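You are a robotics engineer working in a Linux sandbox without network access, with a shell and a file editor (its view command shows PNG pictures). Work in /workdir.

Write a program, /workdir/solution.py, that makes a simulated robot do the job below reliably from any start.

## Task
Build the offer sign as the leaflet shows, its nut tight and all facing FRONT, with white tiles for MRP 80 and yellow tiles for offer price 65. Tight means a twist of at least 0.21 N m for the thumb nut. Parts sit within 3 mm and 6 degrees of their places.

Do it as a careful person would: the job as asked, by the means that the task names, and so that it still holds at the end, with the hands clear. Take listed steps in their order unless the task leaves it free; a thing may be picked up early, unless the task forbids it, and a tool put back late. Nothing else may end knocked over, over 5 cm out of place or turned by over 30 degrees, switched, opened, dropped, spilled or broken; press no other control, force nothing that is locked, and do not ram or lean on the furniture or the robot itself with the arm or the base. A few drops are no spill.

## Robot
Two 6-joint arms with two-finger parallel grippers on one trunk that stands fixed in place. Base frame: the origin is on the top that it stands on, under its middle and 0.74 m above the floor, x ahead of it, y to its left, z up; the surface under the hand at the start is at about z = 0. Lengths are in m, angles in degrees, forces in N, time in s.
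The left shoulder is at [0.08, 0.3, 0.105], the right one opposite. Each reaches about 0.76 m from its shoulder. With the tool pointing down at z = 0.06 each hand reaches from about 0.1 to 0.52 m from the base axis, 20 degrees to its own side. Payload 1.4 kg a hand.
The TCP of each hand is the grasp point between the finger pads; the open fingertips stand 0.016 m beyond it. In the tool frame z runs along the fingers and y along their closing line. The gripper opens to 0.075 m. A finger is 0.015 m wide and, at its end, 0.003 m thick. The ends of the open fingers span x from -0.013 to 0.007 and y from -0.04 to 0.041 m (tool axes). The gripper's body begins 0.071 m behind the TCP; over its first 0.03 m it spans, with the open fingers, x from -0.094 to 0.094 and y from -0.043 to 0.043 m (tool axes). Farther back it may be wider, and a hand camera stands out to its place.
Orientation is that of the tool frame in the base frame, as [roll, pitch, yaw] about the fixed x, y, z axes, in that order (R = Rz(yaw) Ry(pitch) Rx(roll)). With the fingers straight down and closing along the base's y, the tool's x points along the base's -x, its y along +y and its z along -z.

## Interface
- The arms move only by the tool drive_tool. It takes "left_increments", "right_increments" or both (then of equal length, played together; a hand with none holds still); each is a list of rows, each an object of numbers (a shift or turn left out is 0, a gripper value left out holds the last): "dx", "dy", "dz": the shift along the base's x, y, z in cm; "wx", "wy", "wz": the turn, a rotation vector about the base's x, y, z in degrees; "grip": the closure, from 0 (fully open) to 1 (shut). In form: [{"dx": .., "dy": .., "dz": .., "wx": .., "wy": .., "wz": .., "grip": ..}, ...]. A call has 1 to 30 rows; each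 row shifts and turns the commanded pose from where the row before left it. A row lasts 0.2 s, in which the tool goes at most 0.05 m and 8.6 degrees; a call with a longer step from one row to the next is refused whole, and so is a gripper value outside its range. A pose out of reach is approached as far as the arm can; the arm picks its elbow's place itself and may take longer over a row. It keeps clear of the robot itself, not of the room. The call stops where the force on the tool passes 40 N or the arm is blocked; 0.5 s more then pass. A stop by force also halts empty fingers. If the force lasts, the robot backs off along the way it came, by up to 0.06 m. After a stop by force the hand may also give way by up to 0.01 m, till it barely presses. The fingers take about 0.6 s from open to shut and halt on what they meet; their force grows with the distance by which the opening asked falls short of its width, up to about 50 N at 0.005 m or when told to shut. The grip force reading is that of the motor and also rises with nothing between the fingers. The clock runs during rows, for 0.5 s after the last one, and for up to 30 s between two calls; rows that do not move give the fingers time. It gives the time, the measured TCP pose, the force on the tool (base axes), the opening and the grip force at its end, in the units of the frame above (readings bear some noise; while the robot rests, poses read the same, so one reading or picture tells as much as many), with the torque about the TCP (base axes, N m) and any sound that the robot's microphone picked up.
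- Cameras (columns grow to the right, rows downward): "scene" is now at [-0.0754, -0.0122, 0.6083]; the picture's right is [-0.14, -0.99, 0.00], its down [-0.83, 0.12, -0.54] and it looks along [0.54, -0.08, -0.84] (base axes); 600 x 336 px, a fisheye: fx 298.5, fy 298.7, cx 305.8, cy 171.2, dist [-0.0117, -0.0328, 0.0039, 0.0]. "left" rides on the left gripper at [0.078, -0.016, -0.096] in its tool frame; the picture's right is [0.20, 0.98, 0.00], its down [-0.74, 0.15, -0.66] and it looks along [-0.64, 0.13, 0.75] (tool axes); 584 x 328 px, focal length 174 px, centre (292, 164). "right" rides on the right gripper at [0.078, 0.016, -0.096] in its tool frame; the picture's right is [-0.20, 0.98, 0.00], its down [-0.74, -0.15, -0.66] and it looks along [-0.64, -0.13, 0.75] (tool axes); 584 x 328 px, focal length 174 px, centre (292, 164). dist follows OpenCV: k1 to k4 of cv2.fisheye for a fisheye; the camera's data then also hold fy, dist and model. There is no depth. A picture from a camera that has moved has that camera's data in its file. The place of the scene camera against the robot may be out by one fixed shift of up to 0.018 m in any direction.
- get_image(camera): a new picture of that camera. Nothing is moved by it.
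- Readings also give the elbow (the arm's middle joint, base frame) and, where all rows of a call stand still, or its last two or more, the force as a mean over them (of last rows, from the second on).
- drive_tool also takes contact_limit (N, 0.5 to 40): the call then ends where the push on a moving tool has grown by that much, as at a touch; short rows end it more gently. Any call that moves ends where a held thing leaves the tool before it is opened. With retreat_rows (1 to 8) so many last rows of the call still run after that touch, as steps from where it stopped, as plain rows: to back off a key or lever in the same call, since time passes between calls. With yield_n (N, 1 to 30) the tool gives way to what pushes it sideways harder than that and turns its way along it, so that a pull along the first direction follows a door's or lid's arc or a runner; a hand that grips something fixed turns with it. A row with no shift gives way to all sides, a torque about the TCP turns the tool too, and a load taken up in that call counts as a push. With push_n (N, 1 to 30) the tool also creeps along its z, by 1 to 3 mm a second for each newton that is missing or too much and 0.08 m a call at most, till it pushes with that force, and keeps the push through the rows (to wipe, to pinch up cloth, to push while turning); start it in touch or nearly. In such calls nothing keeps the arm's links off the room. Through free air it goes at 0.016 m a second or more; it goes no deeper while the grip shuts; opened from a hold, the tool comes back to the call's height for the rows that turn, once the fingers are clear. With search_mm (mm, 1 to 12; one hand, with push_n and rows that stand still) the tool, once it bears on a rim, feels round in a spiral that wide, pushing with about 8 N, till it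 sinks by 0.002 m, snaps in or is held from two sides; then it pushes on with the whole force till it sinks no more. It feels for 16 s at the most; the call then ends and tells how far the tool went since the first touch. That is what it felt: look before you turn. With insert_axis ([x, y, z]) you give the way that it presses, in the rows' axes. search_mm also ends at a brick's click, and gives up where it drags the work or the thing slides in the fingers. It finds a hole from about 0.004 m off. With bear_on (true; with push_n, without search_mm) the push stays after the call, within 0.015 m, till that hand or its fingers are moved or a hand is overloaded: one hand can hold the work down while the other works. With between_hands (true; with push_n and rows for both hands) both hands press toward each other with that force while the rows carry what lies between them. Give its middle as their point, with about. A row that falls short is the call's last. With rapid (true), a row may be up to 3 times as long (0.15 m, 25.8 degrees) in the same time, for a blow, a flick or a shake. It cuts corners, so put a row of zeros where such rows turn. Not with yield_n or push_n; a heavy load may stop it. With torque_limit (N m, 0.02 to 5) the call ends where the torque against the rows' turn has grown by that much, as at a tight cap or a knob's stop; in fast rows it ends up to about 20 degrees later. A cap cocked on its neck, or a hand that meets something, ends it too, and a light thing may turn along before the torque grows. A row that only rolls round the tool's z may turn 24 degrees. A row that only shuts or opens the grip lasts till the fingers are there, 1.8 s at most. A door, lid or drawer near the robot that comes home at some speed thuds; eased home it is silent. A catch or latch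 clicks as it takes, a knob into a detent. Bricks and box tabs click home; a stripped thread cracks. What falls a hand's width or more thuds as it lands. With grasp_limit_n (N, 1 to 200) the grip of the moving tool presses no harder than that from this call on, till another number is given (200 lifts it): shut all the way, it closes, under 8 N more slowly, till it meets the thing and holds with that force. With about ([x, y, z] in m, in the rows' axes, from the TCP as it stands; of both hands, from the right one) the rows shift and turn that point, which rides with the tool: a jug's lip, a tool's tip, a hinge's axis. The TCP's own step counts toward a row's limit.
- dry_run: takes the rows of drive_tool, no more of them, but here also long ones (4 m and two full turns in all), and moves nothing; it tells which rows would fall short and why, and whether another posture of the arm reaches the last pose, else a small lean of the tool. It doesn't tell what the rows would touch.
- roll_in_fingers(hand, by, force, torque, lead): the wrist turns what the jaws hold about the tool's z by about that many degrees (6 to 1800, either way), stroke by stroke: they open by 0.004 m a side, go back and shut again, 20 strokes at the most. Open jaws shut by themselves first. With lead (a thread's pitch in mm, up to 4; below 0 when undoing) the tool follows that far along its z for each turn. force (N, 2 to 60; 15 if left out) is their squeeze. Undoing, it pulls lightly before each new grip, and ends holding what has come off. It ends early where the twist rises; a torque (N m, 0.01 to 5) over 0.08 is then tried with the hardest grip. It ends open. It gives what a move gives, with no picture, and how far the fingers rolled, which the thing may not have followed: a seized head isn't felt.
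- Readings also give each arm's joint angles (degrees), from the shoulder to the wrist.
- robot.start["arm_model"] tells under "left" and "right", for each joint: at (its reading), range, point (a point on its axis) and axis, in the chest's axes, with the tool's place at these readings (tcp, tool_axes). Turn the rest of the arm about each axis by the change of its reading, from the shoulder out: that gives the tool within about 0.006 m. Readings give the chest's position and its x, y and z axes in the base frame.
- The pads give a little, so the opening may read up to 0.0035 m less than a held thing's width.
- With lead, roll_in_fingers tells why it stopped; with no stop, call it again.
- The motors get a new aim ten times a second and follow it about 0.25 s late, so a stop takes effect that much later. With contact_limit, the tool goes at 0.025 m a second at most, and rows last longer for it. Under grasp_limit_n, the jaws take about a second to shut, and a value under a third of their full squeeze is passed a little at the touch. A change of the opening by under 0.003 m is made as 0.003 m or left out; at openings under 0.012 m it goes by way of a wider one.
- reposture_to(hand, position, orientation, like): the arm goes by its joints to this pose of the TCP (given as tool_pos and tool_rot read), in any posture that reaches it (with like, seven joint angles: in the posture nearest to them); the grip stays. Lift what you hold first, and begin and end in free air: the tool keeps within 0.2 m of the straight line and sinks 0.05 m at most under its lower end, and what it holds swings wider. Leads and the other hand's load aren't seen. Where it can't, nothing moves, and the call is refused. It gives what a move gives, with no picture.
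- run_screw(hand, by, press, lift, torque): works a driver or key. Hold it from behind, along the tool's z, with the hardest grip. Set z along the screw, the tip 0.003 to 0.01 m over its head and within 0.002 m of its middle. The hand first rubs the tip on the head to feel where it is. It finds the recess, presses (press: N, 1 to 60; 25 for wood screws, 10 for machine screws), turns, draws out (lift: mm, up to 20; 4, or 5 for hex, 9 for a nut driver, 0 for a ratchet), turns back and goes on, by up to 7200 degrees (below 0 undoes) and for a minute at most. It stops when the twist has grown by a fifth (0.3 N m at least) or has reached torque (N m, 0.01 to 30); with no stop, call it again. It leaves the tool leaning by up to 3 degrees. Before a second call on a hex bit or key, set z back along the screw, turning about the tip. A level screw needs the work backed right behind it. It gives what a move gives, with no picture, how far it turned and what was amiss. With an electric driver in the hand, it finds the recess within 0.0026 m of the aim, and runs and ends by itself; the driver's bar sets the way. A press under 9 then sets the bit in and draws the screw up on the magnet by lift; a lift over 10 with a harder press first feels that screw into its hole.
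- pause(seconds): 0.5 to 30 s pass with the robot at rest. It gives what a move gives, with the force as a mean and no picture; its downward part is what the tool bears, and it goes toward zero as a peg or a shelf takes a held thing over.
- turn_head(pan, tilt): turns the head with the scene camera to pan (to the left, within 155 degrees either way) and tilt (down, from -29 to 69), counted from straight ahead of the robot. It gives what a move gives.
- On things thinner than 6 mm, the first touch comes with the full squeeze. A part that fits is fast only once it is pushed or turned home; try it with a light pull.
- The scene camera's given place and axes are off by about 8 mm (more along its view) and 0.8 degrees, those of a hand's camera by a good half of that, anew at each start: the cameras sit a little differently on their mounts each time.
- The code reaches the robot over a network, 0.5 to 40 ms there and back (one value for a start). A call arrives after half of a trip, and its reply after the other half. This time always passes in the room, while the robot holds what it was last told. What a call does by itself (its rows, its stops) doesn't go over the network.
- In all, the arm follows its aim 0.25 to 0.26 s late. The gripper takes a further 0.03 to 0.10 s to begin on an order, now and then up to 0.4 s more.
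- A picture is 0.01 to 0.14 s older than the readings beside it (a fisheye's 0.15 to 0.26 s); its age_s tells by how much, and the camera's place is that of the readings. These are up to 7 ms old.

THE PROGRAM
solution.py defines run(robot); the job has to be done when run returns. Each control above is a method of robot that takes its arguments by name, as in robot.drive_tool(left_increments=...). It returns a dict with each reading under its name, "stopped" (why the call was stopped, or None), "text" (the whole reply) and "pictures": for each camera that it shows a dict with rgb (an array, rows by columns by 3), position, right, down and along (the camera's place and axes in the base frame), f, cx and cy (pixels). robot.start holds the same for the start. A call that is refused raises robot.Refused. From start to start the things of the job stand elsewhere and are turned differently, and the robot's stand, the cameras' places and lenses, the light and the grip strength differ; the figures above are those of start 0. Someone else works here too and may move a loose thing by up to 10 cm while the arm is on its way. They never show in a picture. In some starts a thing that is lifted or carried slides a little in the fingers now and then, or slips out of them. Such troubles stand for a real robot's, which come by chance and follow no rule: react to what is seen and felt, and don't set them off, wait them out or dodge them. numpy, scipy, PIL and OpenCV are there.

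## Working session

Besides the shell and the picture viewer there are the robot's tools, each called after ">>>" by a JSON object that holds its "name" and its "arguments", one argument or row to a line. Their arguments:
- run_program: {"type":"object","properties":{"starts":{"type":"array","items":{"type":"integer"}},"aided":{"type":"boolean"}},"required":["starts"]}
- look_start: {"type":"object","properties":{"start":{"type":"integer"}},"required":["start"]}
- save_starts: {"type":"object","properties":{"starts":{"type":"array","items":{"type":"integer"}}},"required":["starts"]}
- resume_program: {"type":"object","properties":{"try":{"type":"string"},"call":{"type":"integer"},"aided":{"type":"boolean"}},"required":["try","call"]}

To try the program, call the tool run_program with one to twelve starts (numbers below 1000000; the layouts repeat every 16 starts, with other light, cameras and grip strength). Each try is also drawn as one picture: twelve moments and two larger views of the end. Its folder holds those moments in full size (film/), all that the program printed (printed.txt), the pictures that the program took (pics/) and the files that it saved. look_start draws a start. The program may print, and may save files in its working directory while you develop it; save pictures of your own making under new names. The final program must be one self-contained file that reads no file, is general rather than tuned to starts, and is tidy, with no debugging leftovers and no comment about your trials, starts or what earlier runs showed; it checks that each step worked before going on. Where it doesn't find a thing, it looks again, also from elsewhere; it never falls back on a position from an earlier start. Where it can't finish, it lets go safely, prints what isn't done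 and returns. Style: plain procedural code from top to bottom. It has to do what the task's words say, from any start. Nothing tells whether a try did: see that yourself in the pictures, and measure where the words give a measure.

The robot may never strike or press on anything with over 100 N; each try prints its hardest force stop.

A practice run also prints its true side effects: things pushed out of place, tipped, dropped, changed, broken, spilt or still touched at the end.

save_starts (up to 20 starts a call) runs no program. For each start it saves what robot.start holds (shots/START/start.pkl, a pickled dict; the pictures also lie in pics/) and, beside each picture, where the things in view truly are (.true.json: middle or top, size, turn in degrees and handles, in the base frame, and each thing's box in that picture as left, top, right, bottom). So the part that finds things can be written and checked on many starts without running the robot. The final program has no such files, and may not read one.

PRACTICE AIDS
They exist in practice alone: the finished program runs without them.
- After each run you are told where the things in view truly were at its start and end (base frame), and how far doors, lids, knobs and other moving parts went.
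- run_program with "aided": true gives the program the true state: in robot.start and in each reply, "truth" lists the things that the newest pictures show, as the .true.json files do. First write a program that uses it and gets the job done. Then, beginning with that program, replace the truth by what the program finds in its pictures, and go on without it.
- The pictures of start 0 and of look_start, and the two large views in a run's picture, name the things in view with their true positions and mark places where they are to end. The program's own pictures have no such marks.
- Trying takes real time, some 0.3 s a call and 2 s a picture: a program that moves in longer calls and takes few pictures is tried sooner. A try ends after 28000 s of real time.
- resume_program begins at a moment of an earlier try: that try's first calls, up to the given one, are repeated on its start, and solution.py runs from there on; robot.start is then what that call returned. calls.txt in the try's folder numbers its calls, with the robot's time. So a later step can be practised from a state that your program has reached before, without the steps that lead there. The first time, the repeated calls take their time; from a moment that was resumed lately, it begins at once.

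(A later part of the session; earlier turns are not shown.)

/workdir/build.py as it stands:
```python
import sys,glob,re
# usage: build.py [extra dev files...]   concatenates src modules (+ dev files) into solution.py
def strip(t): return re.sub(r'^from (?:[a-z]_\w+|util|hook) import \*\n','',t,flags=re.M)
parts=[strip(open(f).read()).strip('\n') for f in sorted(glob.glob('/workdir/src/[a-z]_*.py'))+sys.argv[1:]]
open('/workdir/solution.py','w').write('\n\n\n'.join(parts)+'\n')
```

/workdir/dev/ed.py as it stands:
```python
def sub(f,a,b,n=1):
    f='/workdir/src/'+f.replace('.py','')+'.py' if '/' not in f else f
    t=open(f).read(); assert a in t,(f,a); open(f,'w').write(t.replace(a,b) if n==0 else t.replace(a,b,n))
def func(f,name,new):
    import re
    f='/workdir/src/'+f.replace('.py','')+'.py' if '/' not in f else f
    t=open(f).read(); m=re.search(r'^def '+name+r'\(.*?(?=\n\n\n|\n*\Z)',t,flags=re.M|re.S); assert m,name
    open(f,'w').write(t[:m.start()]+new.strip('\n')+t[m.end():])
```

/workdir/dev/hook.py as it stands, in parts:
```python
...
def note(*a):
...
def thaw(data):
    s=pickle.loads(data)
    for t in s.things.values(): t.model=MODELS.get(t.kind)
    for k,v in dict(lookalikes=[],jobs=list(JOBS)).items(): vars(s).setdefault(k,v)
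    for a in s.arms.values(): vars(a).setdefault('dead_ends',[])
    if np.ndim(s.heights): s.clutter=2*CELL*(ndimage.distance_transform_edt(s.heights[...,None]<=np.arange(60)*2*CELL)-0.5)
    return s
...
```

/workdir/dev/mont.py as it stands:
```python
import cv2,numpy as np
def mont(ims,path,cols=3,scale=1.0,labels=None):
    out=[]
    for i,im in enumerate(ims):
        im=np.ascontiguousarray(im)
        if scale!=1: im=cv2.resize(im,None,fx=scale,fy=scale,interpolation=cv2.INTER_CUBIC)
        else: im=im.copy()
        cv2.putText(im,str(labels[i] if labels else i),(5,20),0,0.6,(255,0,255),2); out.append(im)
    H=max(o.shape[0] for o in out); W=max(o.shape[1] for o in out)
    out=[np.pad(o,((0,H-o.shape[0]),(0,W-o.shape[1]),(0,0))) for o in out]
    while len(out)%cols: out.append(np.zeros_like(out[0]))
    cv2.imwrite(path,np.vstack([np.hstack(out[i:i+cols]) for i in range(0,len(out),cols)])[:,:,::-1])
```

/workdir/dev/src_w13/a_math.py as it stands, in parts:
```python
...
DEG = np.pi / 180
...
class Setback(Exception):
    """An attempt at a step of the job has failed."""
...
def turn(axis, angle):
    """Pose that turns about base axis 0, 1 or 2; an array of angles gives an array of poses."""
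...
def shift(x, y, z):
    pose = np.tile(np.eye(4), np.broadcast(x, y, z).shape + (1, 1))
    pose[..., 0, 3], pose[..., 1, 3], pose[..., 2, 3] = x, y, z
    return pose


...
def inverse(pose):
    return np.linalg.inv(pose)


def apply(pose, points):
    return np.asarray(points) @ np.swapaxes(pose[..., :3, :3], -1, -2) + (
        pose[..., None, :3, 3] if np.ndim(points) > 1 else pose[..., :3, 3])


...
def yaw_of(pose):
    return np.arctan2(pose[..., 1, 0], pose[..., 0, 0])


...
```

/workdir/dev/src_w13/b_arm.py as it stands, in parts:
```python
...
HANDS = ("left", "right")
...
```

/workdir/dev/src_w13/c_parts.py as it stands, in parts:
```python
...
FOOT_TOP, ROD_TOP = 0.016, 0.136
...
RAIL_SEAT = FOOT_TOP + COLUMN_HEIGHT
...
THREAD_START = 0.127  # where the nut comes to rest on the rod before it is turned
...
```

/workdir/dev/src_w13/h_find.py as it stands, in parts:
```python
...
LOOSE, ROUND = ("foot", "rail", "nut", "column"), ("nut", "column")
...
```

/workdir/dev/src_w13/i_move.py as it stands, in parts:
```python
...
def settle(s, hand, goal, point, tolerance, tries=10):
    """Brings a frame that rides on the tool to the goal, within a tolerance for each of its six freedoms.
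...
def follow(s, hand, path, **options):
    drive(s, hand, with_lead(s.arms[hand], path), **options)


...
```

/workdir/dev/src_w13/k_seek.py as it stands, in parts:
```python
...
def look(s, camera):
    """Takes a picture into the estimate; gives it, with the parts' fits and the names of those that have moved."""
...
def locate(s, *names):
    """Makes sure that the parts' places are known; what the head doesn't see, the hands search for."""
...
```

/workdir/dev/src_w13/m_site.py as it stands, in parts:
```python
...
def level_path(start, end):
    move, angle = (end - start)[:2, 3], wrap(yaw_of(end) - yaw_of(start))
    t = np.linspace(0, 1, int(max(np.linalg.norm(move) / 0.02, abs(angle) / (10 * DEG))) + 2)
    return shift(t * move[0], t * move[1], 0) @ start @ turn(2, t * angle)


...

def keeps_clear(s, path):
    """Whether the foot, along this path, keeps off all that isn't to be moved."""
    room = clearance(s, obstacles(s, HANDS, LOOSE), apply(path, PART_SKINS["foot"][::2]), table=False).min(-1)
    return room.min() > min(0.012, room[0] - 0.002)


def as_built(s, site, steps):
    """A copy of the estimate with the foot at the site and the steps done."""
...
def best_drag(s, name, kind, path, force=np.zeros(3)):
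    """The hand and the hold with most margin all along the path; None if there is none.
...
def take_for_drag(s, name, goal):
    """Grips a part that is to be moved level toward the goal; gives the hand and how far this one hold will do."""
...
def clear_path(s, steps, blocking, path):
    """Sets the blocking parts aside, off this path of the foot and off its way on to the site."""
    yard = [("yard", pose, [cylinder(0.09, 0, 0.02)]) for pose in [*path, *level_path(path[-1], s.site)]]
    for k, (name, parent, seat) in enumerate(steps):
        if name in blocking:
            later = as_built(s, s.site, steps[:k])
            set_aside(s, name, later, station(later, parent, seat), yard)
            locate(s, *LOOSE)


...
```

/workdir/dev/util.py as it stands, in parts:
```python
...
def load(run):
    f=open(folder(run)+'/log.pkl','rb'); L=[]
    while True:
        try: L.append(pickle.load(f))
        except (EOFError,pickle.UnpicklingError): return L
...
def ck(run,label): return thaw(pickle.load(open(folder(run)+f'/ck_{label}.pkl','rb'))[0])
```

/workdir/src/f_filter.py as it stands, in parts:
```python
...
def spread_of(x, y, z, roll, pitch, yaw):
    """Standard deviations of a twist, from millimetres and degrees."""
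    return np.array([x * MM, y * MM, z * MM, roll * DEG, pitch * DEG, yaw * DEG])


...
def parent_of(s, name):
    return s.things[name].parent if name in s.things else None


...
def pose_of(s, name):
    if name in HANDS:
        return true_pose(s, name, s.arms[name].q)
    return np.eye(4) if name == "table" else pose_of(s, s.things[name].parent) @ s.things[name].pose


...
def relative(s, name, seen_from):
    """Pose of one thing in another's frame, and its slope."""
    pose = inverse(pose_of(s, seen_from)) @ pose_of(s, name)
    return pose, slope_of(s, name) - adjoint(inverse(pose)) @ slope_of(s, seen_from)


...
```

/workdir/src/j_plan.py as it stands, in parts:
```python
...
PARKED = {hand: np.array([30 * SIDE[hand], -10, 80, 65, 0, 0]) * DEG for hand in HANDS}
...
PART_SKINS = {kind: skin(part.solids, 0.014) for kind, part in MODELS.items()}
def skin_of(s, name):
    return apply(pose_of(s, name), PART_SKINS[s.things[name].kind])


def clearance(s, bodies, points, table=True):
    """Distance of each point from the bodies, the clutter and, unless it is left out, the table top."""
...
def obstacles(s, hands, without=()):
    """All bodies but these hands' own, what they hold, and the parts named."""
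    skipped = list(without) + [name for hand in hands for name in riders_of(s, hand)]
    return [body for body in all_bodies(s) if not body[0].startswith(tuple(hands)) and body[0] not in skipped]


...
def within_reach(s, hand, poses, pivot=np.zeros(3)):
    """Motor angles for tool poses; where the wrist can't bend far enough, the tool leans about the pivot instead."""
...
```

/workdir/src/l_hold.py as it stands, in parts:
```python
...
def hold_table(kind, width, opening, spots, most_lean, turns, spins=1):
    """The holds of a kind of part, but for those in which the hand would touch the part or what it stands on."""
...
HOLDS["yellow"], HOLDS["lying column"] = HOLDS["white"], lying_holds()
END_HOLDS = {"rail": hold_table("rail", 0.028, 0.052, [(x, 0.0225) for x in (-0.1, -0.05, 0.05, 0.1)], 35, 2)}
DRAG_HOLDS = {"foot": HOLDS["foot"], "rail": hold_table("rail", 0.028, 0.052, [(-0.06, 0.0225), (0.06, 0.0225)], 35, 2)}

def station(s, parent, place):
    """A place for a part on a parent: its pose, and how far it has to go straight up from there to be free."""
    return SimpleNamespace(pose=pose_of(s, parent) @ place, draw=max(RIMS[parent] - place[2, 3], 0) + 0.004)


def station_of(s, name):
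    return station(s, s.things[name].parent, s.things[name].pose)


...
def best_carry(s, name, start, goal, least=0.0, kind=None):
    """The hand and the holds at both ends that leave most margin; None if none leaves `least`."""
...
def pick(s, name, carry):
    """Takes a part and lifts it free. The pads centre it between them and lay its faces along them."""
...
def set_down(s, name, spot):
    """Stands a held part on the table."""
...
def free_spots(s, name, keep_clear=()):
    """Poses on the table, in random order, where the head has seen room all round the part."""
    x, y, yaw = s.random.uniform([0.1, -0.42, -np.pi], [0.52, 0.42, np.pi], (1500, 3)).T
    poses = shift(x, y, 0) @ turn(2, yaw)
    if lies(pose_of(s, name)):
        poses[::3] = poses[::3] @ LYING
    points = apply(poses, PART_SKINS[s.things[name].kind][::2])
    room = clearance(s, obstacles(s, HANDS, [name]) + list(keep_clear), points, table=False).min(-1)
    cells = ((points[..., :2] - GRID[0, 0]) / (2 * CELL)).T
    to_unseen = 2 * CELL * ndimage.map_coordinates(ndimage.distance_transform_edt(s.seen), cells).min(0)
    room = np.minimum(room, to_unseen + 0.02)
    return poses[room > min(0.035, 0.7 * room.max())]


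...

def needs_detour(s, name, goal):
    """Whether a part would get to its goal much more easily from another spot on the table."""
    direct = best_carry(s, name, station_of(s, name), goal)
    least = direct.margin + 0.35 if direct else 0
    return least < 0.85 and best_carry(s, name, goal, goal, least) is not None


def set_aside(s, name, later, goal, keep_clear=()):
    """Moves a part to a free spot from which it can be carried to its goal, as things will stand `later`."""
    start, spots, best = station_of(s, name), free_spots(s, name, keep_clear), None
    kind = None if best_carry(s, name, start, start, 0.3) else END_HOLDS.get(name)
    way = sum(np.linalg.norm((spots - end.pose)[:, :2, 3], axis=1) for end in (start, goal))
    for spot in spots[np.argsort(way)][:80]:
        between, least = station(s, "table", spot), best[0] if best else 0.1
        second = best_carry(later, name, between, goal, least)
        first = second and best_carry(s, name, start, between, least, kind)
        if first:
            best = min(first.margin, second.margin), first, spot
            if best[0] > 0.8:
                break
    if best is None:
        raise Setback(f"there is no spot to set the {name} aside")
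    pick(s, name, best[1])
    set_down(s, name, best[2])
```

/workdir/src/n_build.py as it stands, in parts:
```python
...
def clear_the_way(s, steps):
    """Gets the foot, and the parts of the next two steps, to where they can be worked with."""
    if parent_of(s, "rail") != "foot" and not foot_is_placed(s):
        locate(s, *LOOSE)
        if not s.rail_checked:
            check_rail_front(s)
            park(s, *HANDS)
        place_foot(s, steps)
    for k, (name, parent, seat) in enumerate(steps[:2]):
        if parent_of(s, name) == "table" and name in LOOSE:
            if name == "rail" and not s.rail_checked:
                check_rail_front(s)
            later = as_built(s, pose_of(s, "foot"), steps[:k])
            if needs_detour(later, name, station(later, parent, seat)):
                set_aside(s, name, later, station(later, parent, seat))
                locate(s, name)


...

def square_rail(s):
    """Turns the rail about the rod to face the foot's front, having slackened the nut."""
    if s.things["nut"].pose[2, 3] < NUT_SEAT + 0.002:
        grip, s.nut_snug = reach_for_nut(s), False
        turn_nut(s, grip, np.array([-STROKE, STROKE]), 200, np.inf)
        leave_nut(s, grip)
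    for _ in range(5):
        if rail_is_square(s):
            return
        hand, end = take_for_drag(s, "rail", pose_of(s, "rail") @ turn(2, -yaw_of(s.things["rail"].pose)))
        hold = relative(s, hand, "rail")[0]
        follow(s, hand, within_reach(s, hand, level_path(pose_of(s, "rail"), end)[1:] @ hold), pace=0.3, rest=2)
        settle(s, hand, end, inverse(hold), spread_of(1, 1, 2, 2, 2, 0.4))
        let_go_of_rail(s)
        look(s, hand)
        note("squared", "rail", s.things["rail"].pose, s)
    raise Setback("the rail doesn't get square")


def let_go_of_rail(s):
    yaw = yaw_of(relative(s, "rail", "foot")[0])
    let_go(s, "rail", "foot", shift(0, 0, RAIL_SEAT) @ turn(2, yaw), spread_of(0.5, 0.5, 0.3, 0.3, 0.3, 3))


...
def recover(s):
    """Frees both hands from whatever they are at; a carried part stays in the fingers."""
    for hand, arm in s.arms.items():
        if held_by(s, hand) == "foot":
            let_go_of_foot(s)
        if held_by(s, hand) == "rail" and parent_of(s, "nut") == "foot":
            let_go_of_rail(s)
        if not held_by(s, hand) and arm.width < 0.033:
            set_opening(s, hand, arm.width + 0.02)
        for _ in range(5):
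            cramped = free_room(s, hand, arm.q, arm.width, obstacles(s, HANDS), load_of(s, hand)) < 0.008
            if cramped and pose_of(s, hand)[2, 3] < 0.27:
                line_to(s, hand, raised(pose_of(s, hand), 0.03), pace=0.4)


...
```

```bash
cd /workdir/dev && python - <<'EOF'
from ed import *
sub('l_hold','''END_HOLDS = {"rail": hold_table("rail", 0.028, 0.052, [(x, 0.0225) for x in (-0.1, -0.05, 0.05, 0.1)], 35, 2)}
''','''# These only serve to get a part out of a tight corner.
SPARE_HOLDS = {"rail": hold_table("rail", 0.028, 0.052, [(x, 0.0225) for x in (-0.1, -0.05, 0.05, 0.1)], 35, 2),
               "nut": hold_table("nut", 0.031, 0.046, [(0, 0.0195)], 42, 1, 24)}
''')
sub('l_hold','[0.52, 0.42, np.pi], (1500, 3))','[0.52, 0.42, np.pi], (12000, 3))')
sub('l_hold','return poses[room > min(0.035, 0.7 * room.max())]','return poses[room > min(0.035, 0.7 * room.max())][:200]')
func('l_hold','needs_detour','''
def pick_margin(s, name, kind=None):
    """The best margin with which a part can be taken from where it is."""
    carry = best_carry(s, name, station_of(s, name), station_of(s, name), 0.0, kind)
    return carry.margin if carry else 0.0
''')
func('l_hold','set_aside','''
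def set_aside(s, name, later, goal, least=0.1, keep_clear=()):
    """Moves a part to a free spot from which it can be carried to its goal, as things will stand `later`.

    Tells whether there is such a spot, with at least that margin on both ways.
    """
    kinds = [None] + [SPARE_HOLDS.get(name)] * (pick_margin(s, name) < 0.3)
    start, kind, best = station_of(s, name), max(kinds, key=lambda kind: pick_margin(s, name, kind)), None
    if pick_margin(s, name, kind) <= least:
        return False
    spots = free_spots(s, name, keep_clear)
    way = sum(np.linalg.norm((spots - end.pose)[:, :2, 3], axis=1) for end in (start, goal))
    for spot in spots[np.argsort(way)][:80]:
        between = station(s, "table", spot)
        second = best_carry(later, name, between, goal, least)
        first = second and best_carry(s, name, start, between, least, kind)
        if first:
            best, least = (first, spot), min(first.margin, second.margin)
            if least > 0.8 * pick_margin(s, name, kind):
                break
    if best:
        pick(s, name, best[0])
        set_down(s, name, best[1])
        locate(s, *LOOSE)
    return best is not None


def ease_way(s, name, later, goal):
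    """Sets a part aside if it would get to its goal much more easily from another spot on the table."""
    direct = best_carry(later, name, station_of(later, name), goal)
    margin = direct.margin if direct else -0.35
    if margin < 0.5 and best_carry(later, name, goal, goal, margin + 0.35):
        set_aside(s, name, later, goal, max(margin, 0) + 0.1)
''')
sub('m_site','''            set_aside(s, name, later, station(later, parent, seat), yard)
            locate(s, *LOOSE)
''','''            if not set_aside(s, name, later, station(later, parent, seat), keep_clear=yard):
                raise Setback(f"there is no spot to set the {name} aside")
''')
func('m_site','keeps_clear','''
def keeps_clear(s, path, name="foot"):
    """Whether the part, along this path, keeps off all that isn't to be moved."""
    room = clearance(s, obstacles(s, HANDS, LOOSE), apply(path, PART_SKINS[name][::2]), table=False).min(-1)
    return room.min() > min(0.012, room[0] - 0.002)
''')
sub('n_build','''            later = as_built(s, pose_of(s, "foot"), steps[:k])
            if needs_detour(later, name, station(later, parent, seat)):
                set_aside(s, name, later, station(later, parent, seat))
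                locate(s, name)
''','''            if name == "nut" and parent_of(s, "rail") == "foot":
                uncover_nut(s)
            later = as_built(s, pose_of(s, "foot"), steps[:k])
            ease_way(s, name, later, station(later, parent, seat))
''')
sub('n_build','''def square_rail(s):''','''def swing_rail(s, angle):
    """Turns the rail about the rod by the angle, or by as much of it as one hold will do."""
    hand, end = take_for_drag(s, "rail", pose_of(s, "rail") @ turn(2, angle))
    hold = relative(s, hand, "rail")[0]
    follow(s, hand, within_reach(s, hand, level_path(pose_of(s, "rail"), end)[1:] @ hold), pace=0.3, rest=2)
    settle(s, hand, end, inverse(hold), spread_of(1, 1, 2, 2, 2, 0.4))
    let_go_of_rail(s)
    look(s, hand)
    note("swung", "rail", s.things["rail"].pose, s)


def uncover_nut(s):
    """Swings the rail aside where it keeps the hands from the nut on the table."""
    best, worth = 0, max(pick_margin(s, "nut", kind) for kind in (None, SPARE_HOLDS["nut"])) + 0.1
    for angle in np.array([30, -30, 50, -50, 70, -70]) * DEG if worth < 0.5 else ():
        t = as_built(s, pose_of(s, "foot"), [("rail", "foot", s.things["rail"].pose @ turn(2, angle))])
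        path = level_path(pose_of(s, "rail"), pose_of(t, "rail"))
        if keeps_clear(s, path, "rail") and best_drag(s, "rail", DRAG_HOLDS["rail"], path):
            swung = pick_margin(t, "nut", SPARE_HOLDS["nut"]) + pick_margin(t, "nut") / 2 - 0.1 * abs(angle)
            best, worth = (angle, swung) if swung > worth else (best, worth)
    if best:
        swing_rail(s, best)


def square_rail(s):''')
sub('n_build','''        hand, end = take_for_drag(s, "rail", pose_of(s, "rail") @ turn(2, -yaw_of(s.things["rail"].pose)))
        hold = relative(s, hand, "rail")[0]
        follow(s, hand, within_reach(s, hand, level_path(pose_of(s, "rail"), end)[1:] @ hold), pace=0.3, rest=2)
        settle(s, hand, end, inverse(hold), spread_of(1, 1, 2, 2, 2, 0.4))
        let_go_of_rail(s)
        look(s, hand)
        note("squared", "rail", s.things["rail"].pose, s)
''','''        swing_rail(s, -yaw_of(s.things["rail"].pose))
''')
sub('n_build','''== "rail" and parent_of(s, "nut") == "foot":''','''== "rail" and "rail" not in s.jobs:''')
EOF
grep -n "needs_detour\|END_HOLDS" ../src/*.py; sed -n '/^def locate/,/^def /p;/^def look/,/^def /p' ../src/k_seek.py ../src/h_find.py
```

```text
def look(s, camera):
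    """Takes a picture into the estimate; gives it, with the parts' fits and the names of those that have moved."""
    pic = prepare(s, camera, s.robot.get_image(camera=camera)["pictures"][camera])
    if camera in HANDS and s.arms[camera].width > 0.03 and not held_by(s, camera):
        fit_fingers(s, pic, camera)
    pic.fits = fit_together(s, pic, camera) if camera in HANDS else fit_picture(s, pic, ("rack", "stand") + LOOSE)
    pic.doubtful = [name for name in LOOSE if parent_of(s, name) == "table" and in_doubt(name, pic.fits[name])]
    pic.moved = [name for name in pic.doubtful if camera == "scene" and catch_up(s, pic, name)]
    pic.fits.update(fit_picture(s, pic, pic.moved))
    note(s, pic)
    return pic


def find_missing(s, pic):
def locate(s, *names):
    """Makes sure that the parts' places are known; what the head doesn't see, the hands search for."""
    check_table(s)
    patches = [np.array([x, y, 0]) for x in (0.13, 0.3, 0.47) for y in (0, -0.18, 0.18, -0.38, 0.38)]
    corners = np.c_[rectangle(0, 0, 0.14, 0.14), np.zeros(4)]
    unknown = [("unknown", np.eye(4), [box(0.3, 1, 1.4, 0, 0.11)])]
    for name in names:
        near = s.last_seen.get(name, shift(0.2, 0, 0))[:3, 3]
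        for patch in sorted(patches, key=lambda patch: np.linalg.norm(patch - near)):
            if name not in s.things:
                find_missing(s, inspect(s, patch + corners, from_above, unknown))
            if name in s.things and lies(pose_of(s, name)):
                make_sure(s, name)
            if name in s.things:
                break
        else:
            raise Setback(f"the {name} is nowhere to be seen")


def from_above(sight):
```

```bash
cd /workdir/dev && python - <<'EOF'
from ed import *
func('l_hold','pick_margin','''
def best_lift(s, name, least):
    """A way to take a part from where it is with at least that margin, or None; the spare holds come second."""
    start = station_of(s, name)
    return best_carry(s, name, start, start, least) or best_carry(s, name, start, start, least, SPARE_HOLDS.get(name))
''')
func('l_hold','set_aside','''
def set_aside(s, name, later, goal, least=0.1, keep_clear=()):
    """Moves a part to a free spot from which it can be carried to its goal, as things will stand `later`.

    Tells whether there is such a spot, with at least that margin on both ways.
    """
    lift = best_lift(s, name, max(least, 0.3)) or best_lift(s, name, least)
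    if lift is None:
        return False
    start, spots, best = station_of(s, name), free_spots(s, name, keep_clear), None
    way = sum(np.linalg.norm((spots - end.pose)[:, :2, 3], axis=1) for end in (start, goal))
    for spot in spots[np.argsort(way)][:80]:
        between = station(s, "table", spot)
        second = best_carry(later, name, between, goal, least)
        first = second and best_carry(s, name, start, between, least, lift.kind)
        if first:
            best, least = (first, spot), min(first.margin, second.margin)
            if least > 0.8 * lift.margin:
                break
    if best:
        pick(s, name, best[0])
        set_down(s, name, best[1])
        locate(s, *LOOSE)
    return best is not None
''')
func('n_build','uncover_nut','''
def uncover_nut(s):
    """Swings the rail aside where it keeps the hands from the nut on the table."""
    for least in (0.4, 0.1):
        if best_lift(s, "nut", least):
            return
        for angle in np.array([30, -30, 50, -50, 70, -70]) * DEG:
            swung = as_built(s, pose_of(s, "foot"), [("rail", "foot", s.things["rail"].pose @ turn(2, angle))])
            path = level_path(pose_of(s, "rail"), pose_of(swung, "rail"))
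            if (keeps_clear(s, path, "rail") and best_lift(swung, "nut", least)
                    and best_drag(s, "rail", DRAG_HOLDS["rail"], path)):
                swing_rail(s, angle)
                return
''')
EOF
cat > t43.py <<'EOF'
# offline: plan clear_the_way + final carry after the co-worker has moved the nut (step2) or the rail (step1)
from util import *
import util
name=sys.argv[1]; K={'nut':2,'rail':1,'column':0}[name]; per=int(sys.argv[2])
steps=[("column","foot",shift(0,0,FOOT_TOP)),("rail","foot",shift(0,0,RAIL_SEAT)),("nut","foot",shift(0,0,THREAD_START)),("tile 0","rail",shift(0,0,0))][K:]
log=[]
def pick(s,n,c): log.append(f'pick {n} {c.margin:.2f}')
def set_down(s,n,spot): s.things[n].pose=spot
def swing_rail(s,a): s.things['rail'].pose=s.things['rail'].pose@turn(2,a); log.append(f'swing {a/DEG:.0f}')
util.pick,util.set_down,util.swing_rail=pick,set_down,swing_rail
util.locate=lambda *a:None; util.foot_is_placed=lambda s:True
rng=np.random.default_rng(1); res=[]; t0=time.time()
for f in sorted(glob.glob(f'/workdir/runs/03[69]_start*/ck_step{K}.pkl')+glob.glob(f'/workdir/runs/04[01]_start*/ck_step{K}.pkl')):
    data=pickle.load(open(f,'rb'))[0]; n=0
    for _ in range(60):
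        s=thaw(data); a,r=rng.uniform(0,2*np.pi),rng.uniform(.05,.1)
        for h in HANDS: s.arms[h].q=PARKED[h]
        s.things[name].pose=shift(r*np.cos(a),r*np.sin(a),0)@s.things[name].pose
        if clearance(s,obstacles(s,HANDS,[name]),skin_of(s,name),table=False).min()<0.01: continue
        log.clear(); P=pose_of(s,name).copy(); t=time.time(); clear_the_way(s,steps)
        c=best_carry(s,name,station_of(s,name),station(s,*steps[0][1:]),-0.3); m=c.margin if c else -1; res.append((m,len(log),time.time()-t))
        if m<0.25 or any(float(x.split()[-1])<0.2 for x in log if 'pick' in x): print(f.split('/')[-2],(P[:2,3]*1e3).round(),round(yaw_of(P)/DEG),log,round(m,2),flush=True)
        n+=1
        if n==per: break
res=np.array(res); print(len(res),'fail',(res[:,0]<0).sum(),'extra',(res[:,1]>0).sum(),'time max',res[:,2].max(),time.time()-t0)
EOF
(timeout 560 python t43.py nut 5 > o1.txt 2>&1 &) ; timeout 560 python t43.py rail 4 > o2.txt 2>&1; sleep 15; cat o1.txt o2.txt
```

```text
039_start99 [ 444. -240.] 90 [] -1
168 fail 1 extra 45 time max 13.905177116394043 376.12080430984497
```

```bash
cd /workdir/dev && sleep 120; cat o1.txt; cat > t44.py <<'EOF'
from util import *
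s=ck('39/99','step1')
print({n:(pose_of(s,n)[:2,3]*1e3).round() for n in ('foot','rail','nut','rack','stand')})
P=s.things['rail'].pose; P[:2,3]=.444,-.24
st=station_of(s,'rail')
for k in (None,SPARE_HOLDS['rail']):
    c=best_carry(s,'rail',st,st,-1,k); print(c and c.margin)
print(clearance(s,obstacles(s,HANDS,['rail']),skin_of(s,'rail'),table=False).min())
EOF
python t44.py
```

```text
215 fail 0 extra 38 time max 23.349904537200928 502.82901549339294
{'foot': array([ 145., -103.]), 'rail': array([ 380., -169.]), 'nut': array([202.,  58.]), 'rack': array([ 223., -342.]), 'stand': array([283., 124.])}
-0.8571428571428571
-0.20319034620731607
0.0132325553975995
```

```bash
cd /workdir/dev && cat > hem.py <<'EOF'
# dev test: the robot itself hems the nut in before the rail is mounted
_ease_way=ease_way; _mount=mount
def ease_way(s,name,later,goal):
    if not (name=='nut' and parent_of(s,'rail')!='foot' and getattr(s,'hemmed',0)): _ease_way(s,name,later,goal)
def mount(s,steps):
    if steps[0][0].startswith('tile'): raise SystemExit
    if steps[0][0]=='rail' and not getattr(s,'hemmed',0):
        s.hemmed=1; locate(s,*LOOSE); rng=np.random.default_rng(int(abs(pose_of(s,'nut')[0,3])*1e6))
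        later=as_built(s,pose_of(s,'foot'),steps[:1]); want=rng.integers(2)
        for i in range(400):
            spot=pose_of(s,'foot')@shift(rng.uniform(-.3,.3),rng.uniform(-.2,.2),0); later.things['nut'].pose=spot
            if not .12<spot[0,3]<.45 or abs(spot[1,3])>.25: continue
            if clearance(s,obstacles(s,HANDS,['nut']),apply(spot,PART_SKINS['nut']),table=False).min()<0.014: continue
            b=station(s,'table',spot)
            if best_carry(later,'nut',b,b,0.2): continue
            if i<250 and want!=bool(best_lift(later,'nut',0.4)): continue
            c=best_carry(s,'nut',station_of(s,'nut'),b,0.5)
            if c: note('HEM',want,inverse(pose_of(s,'foot'))@spot); pick(s,'nut',c); set_down(s,'nut',spot); break
    _mount(s,steps)
_build=build
def build(s):
    try: _build(s)
    except SystemExit: pass
EOF
cd .. && python build.py dev/hook.py dev/hem.py
```

```text
(no output)
```

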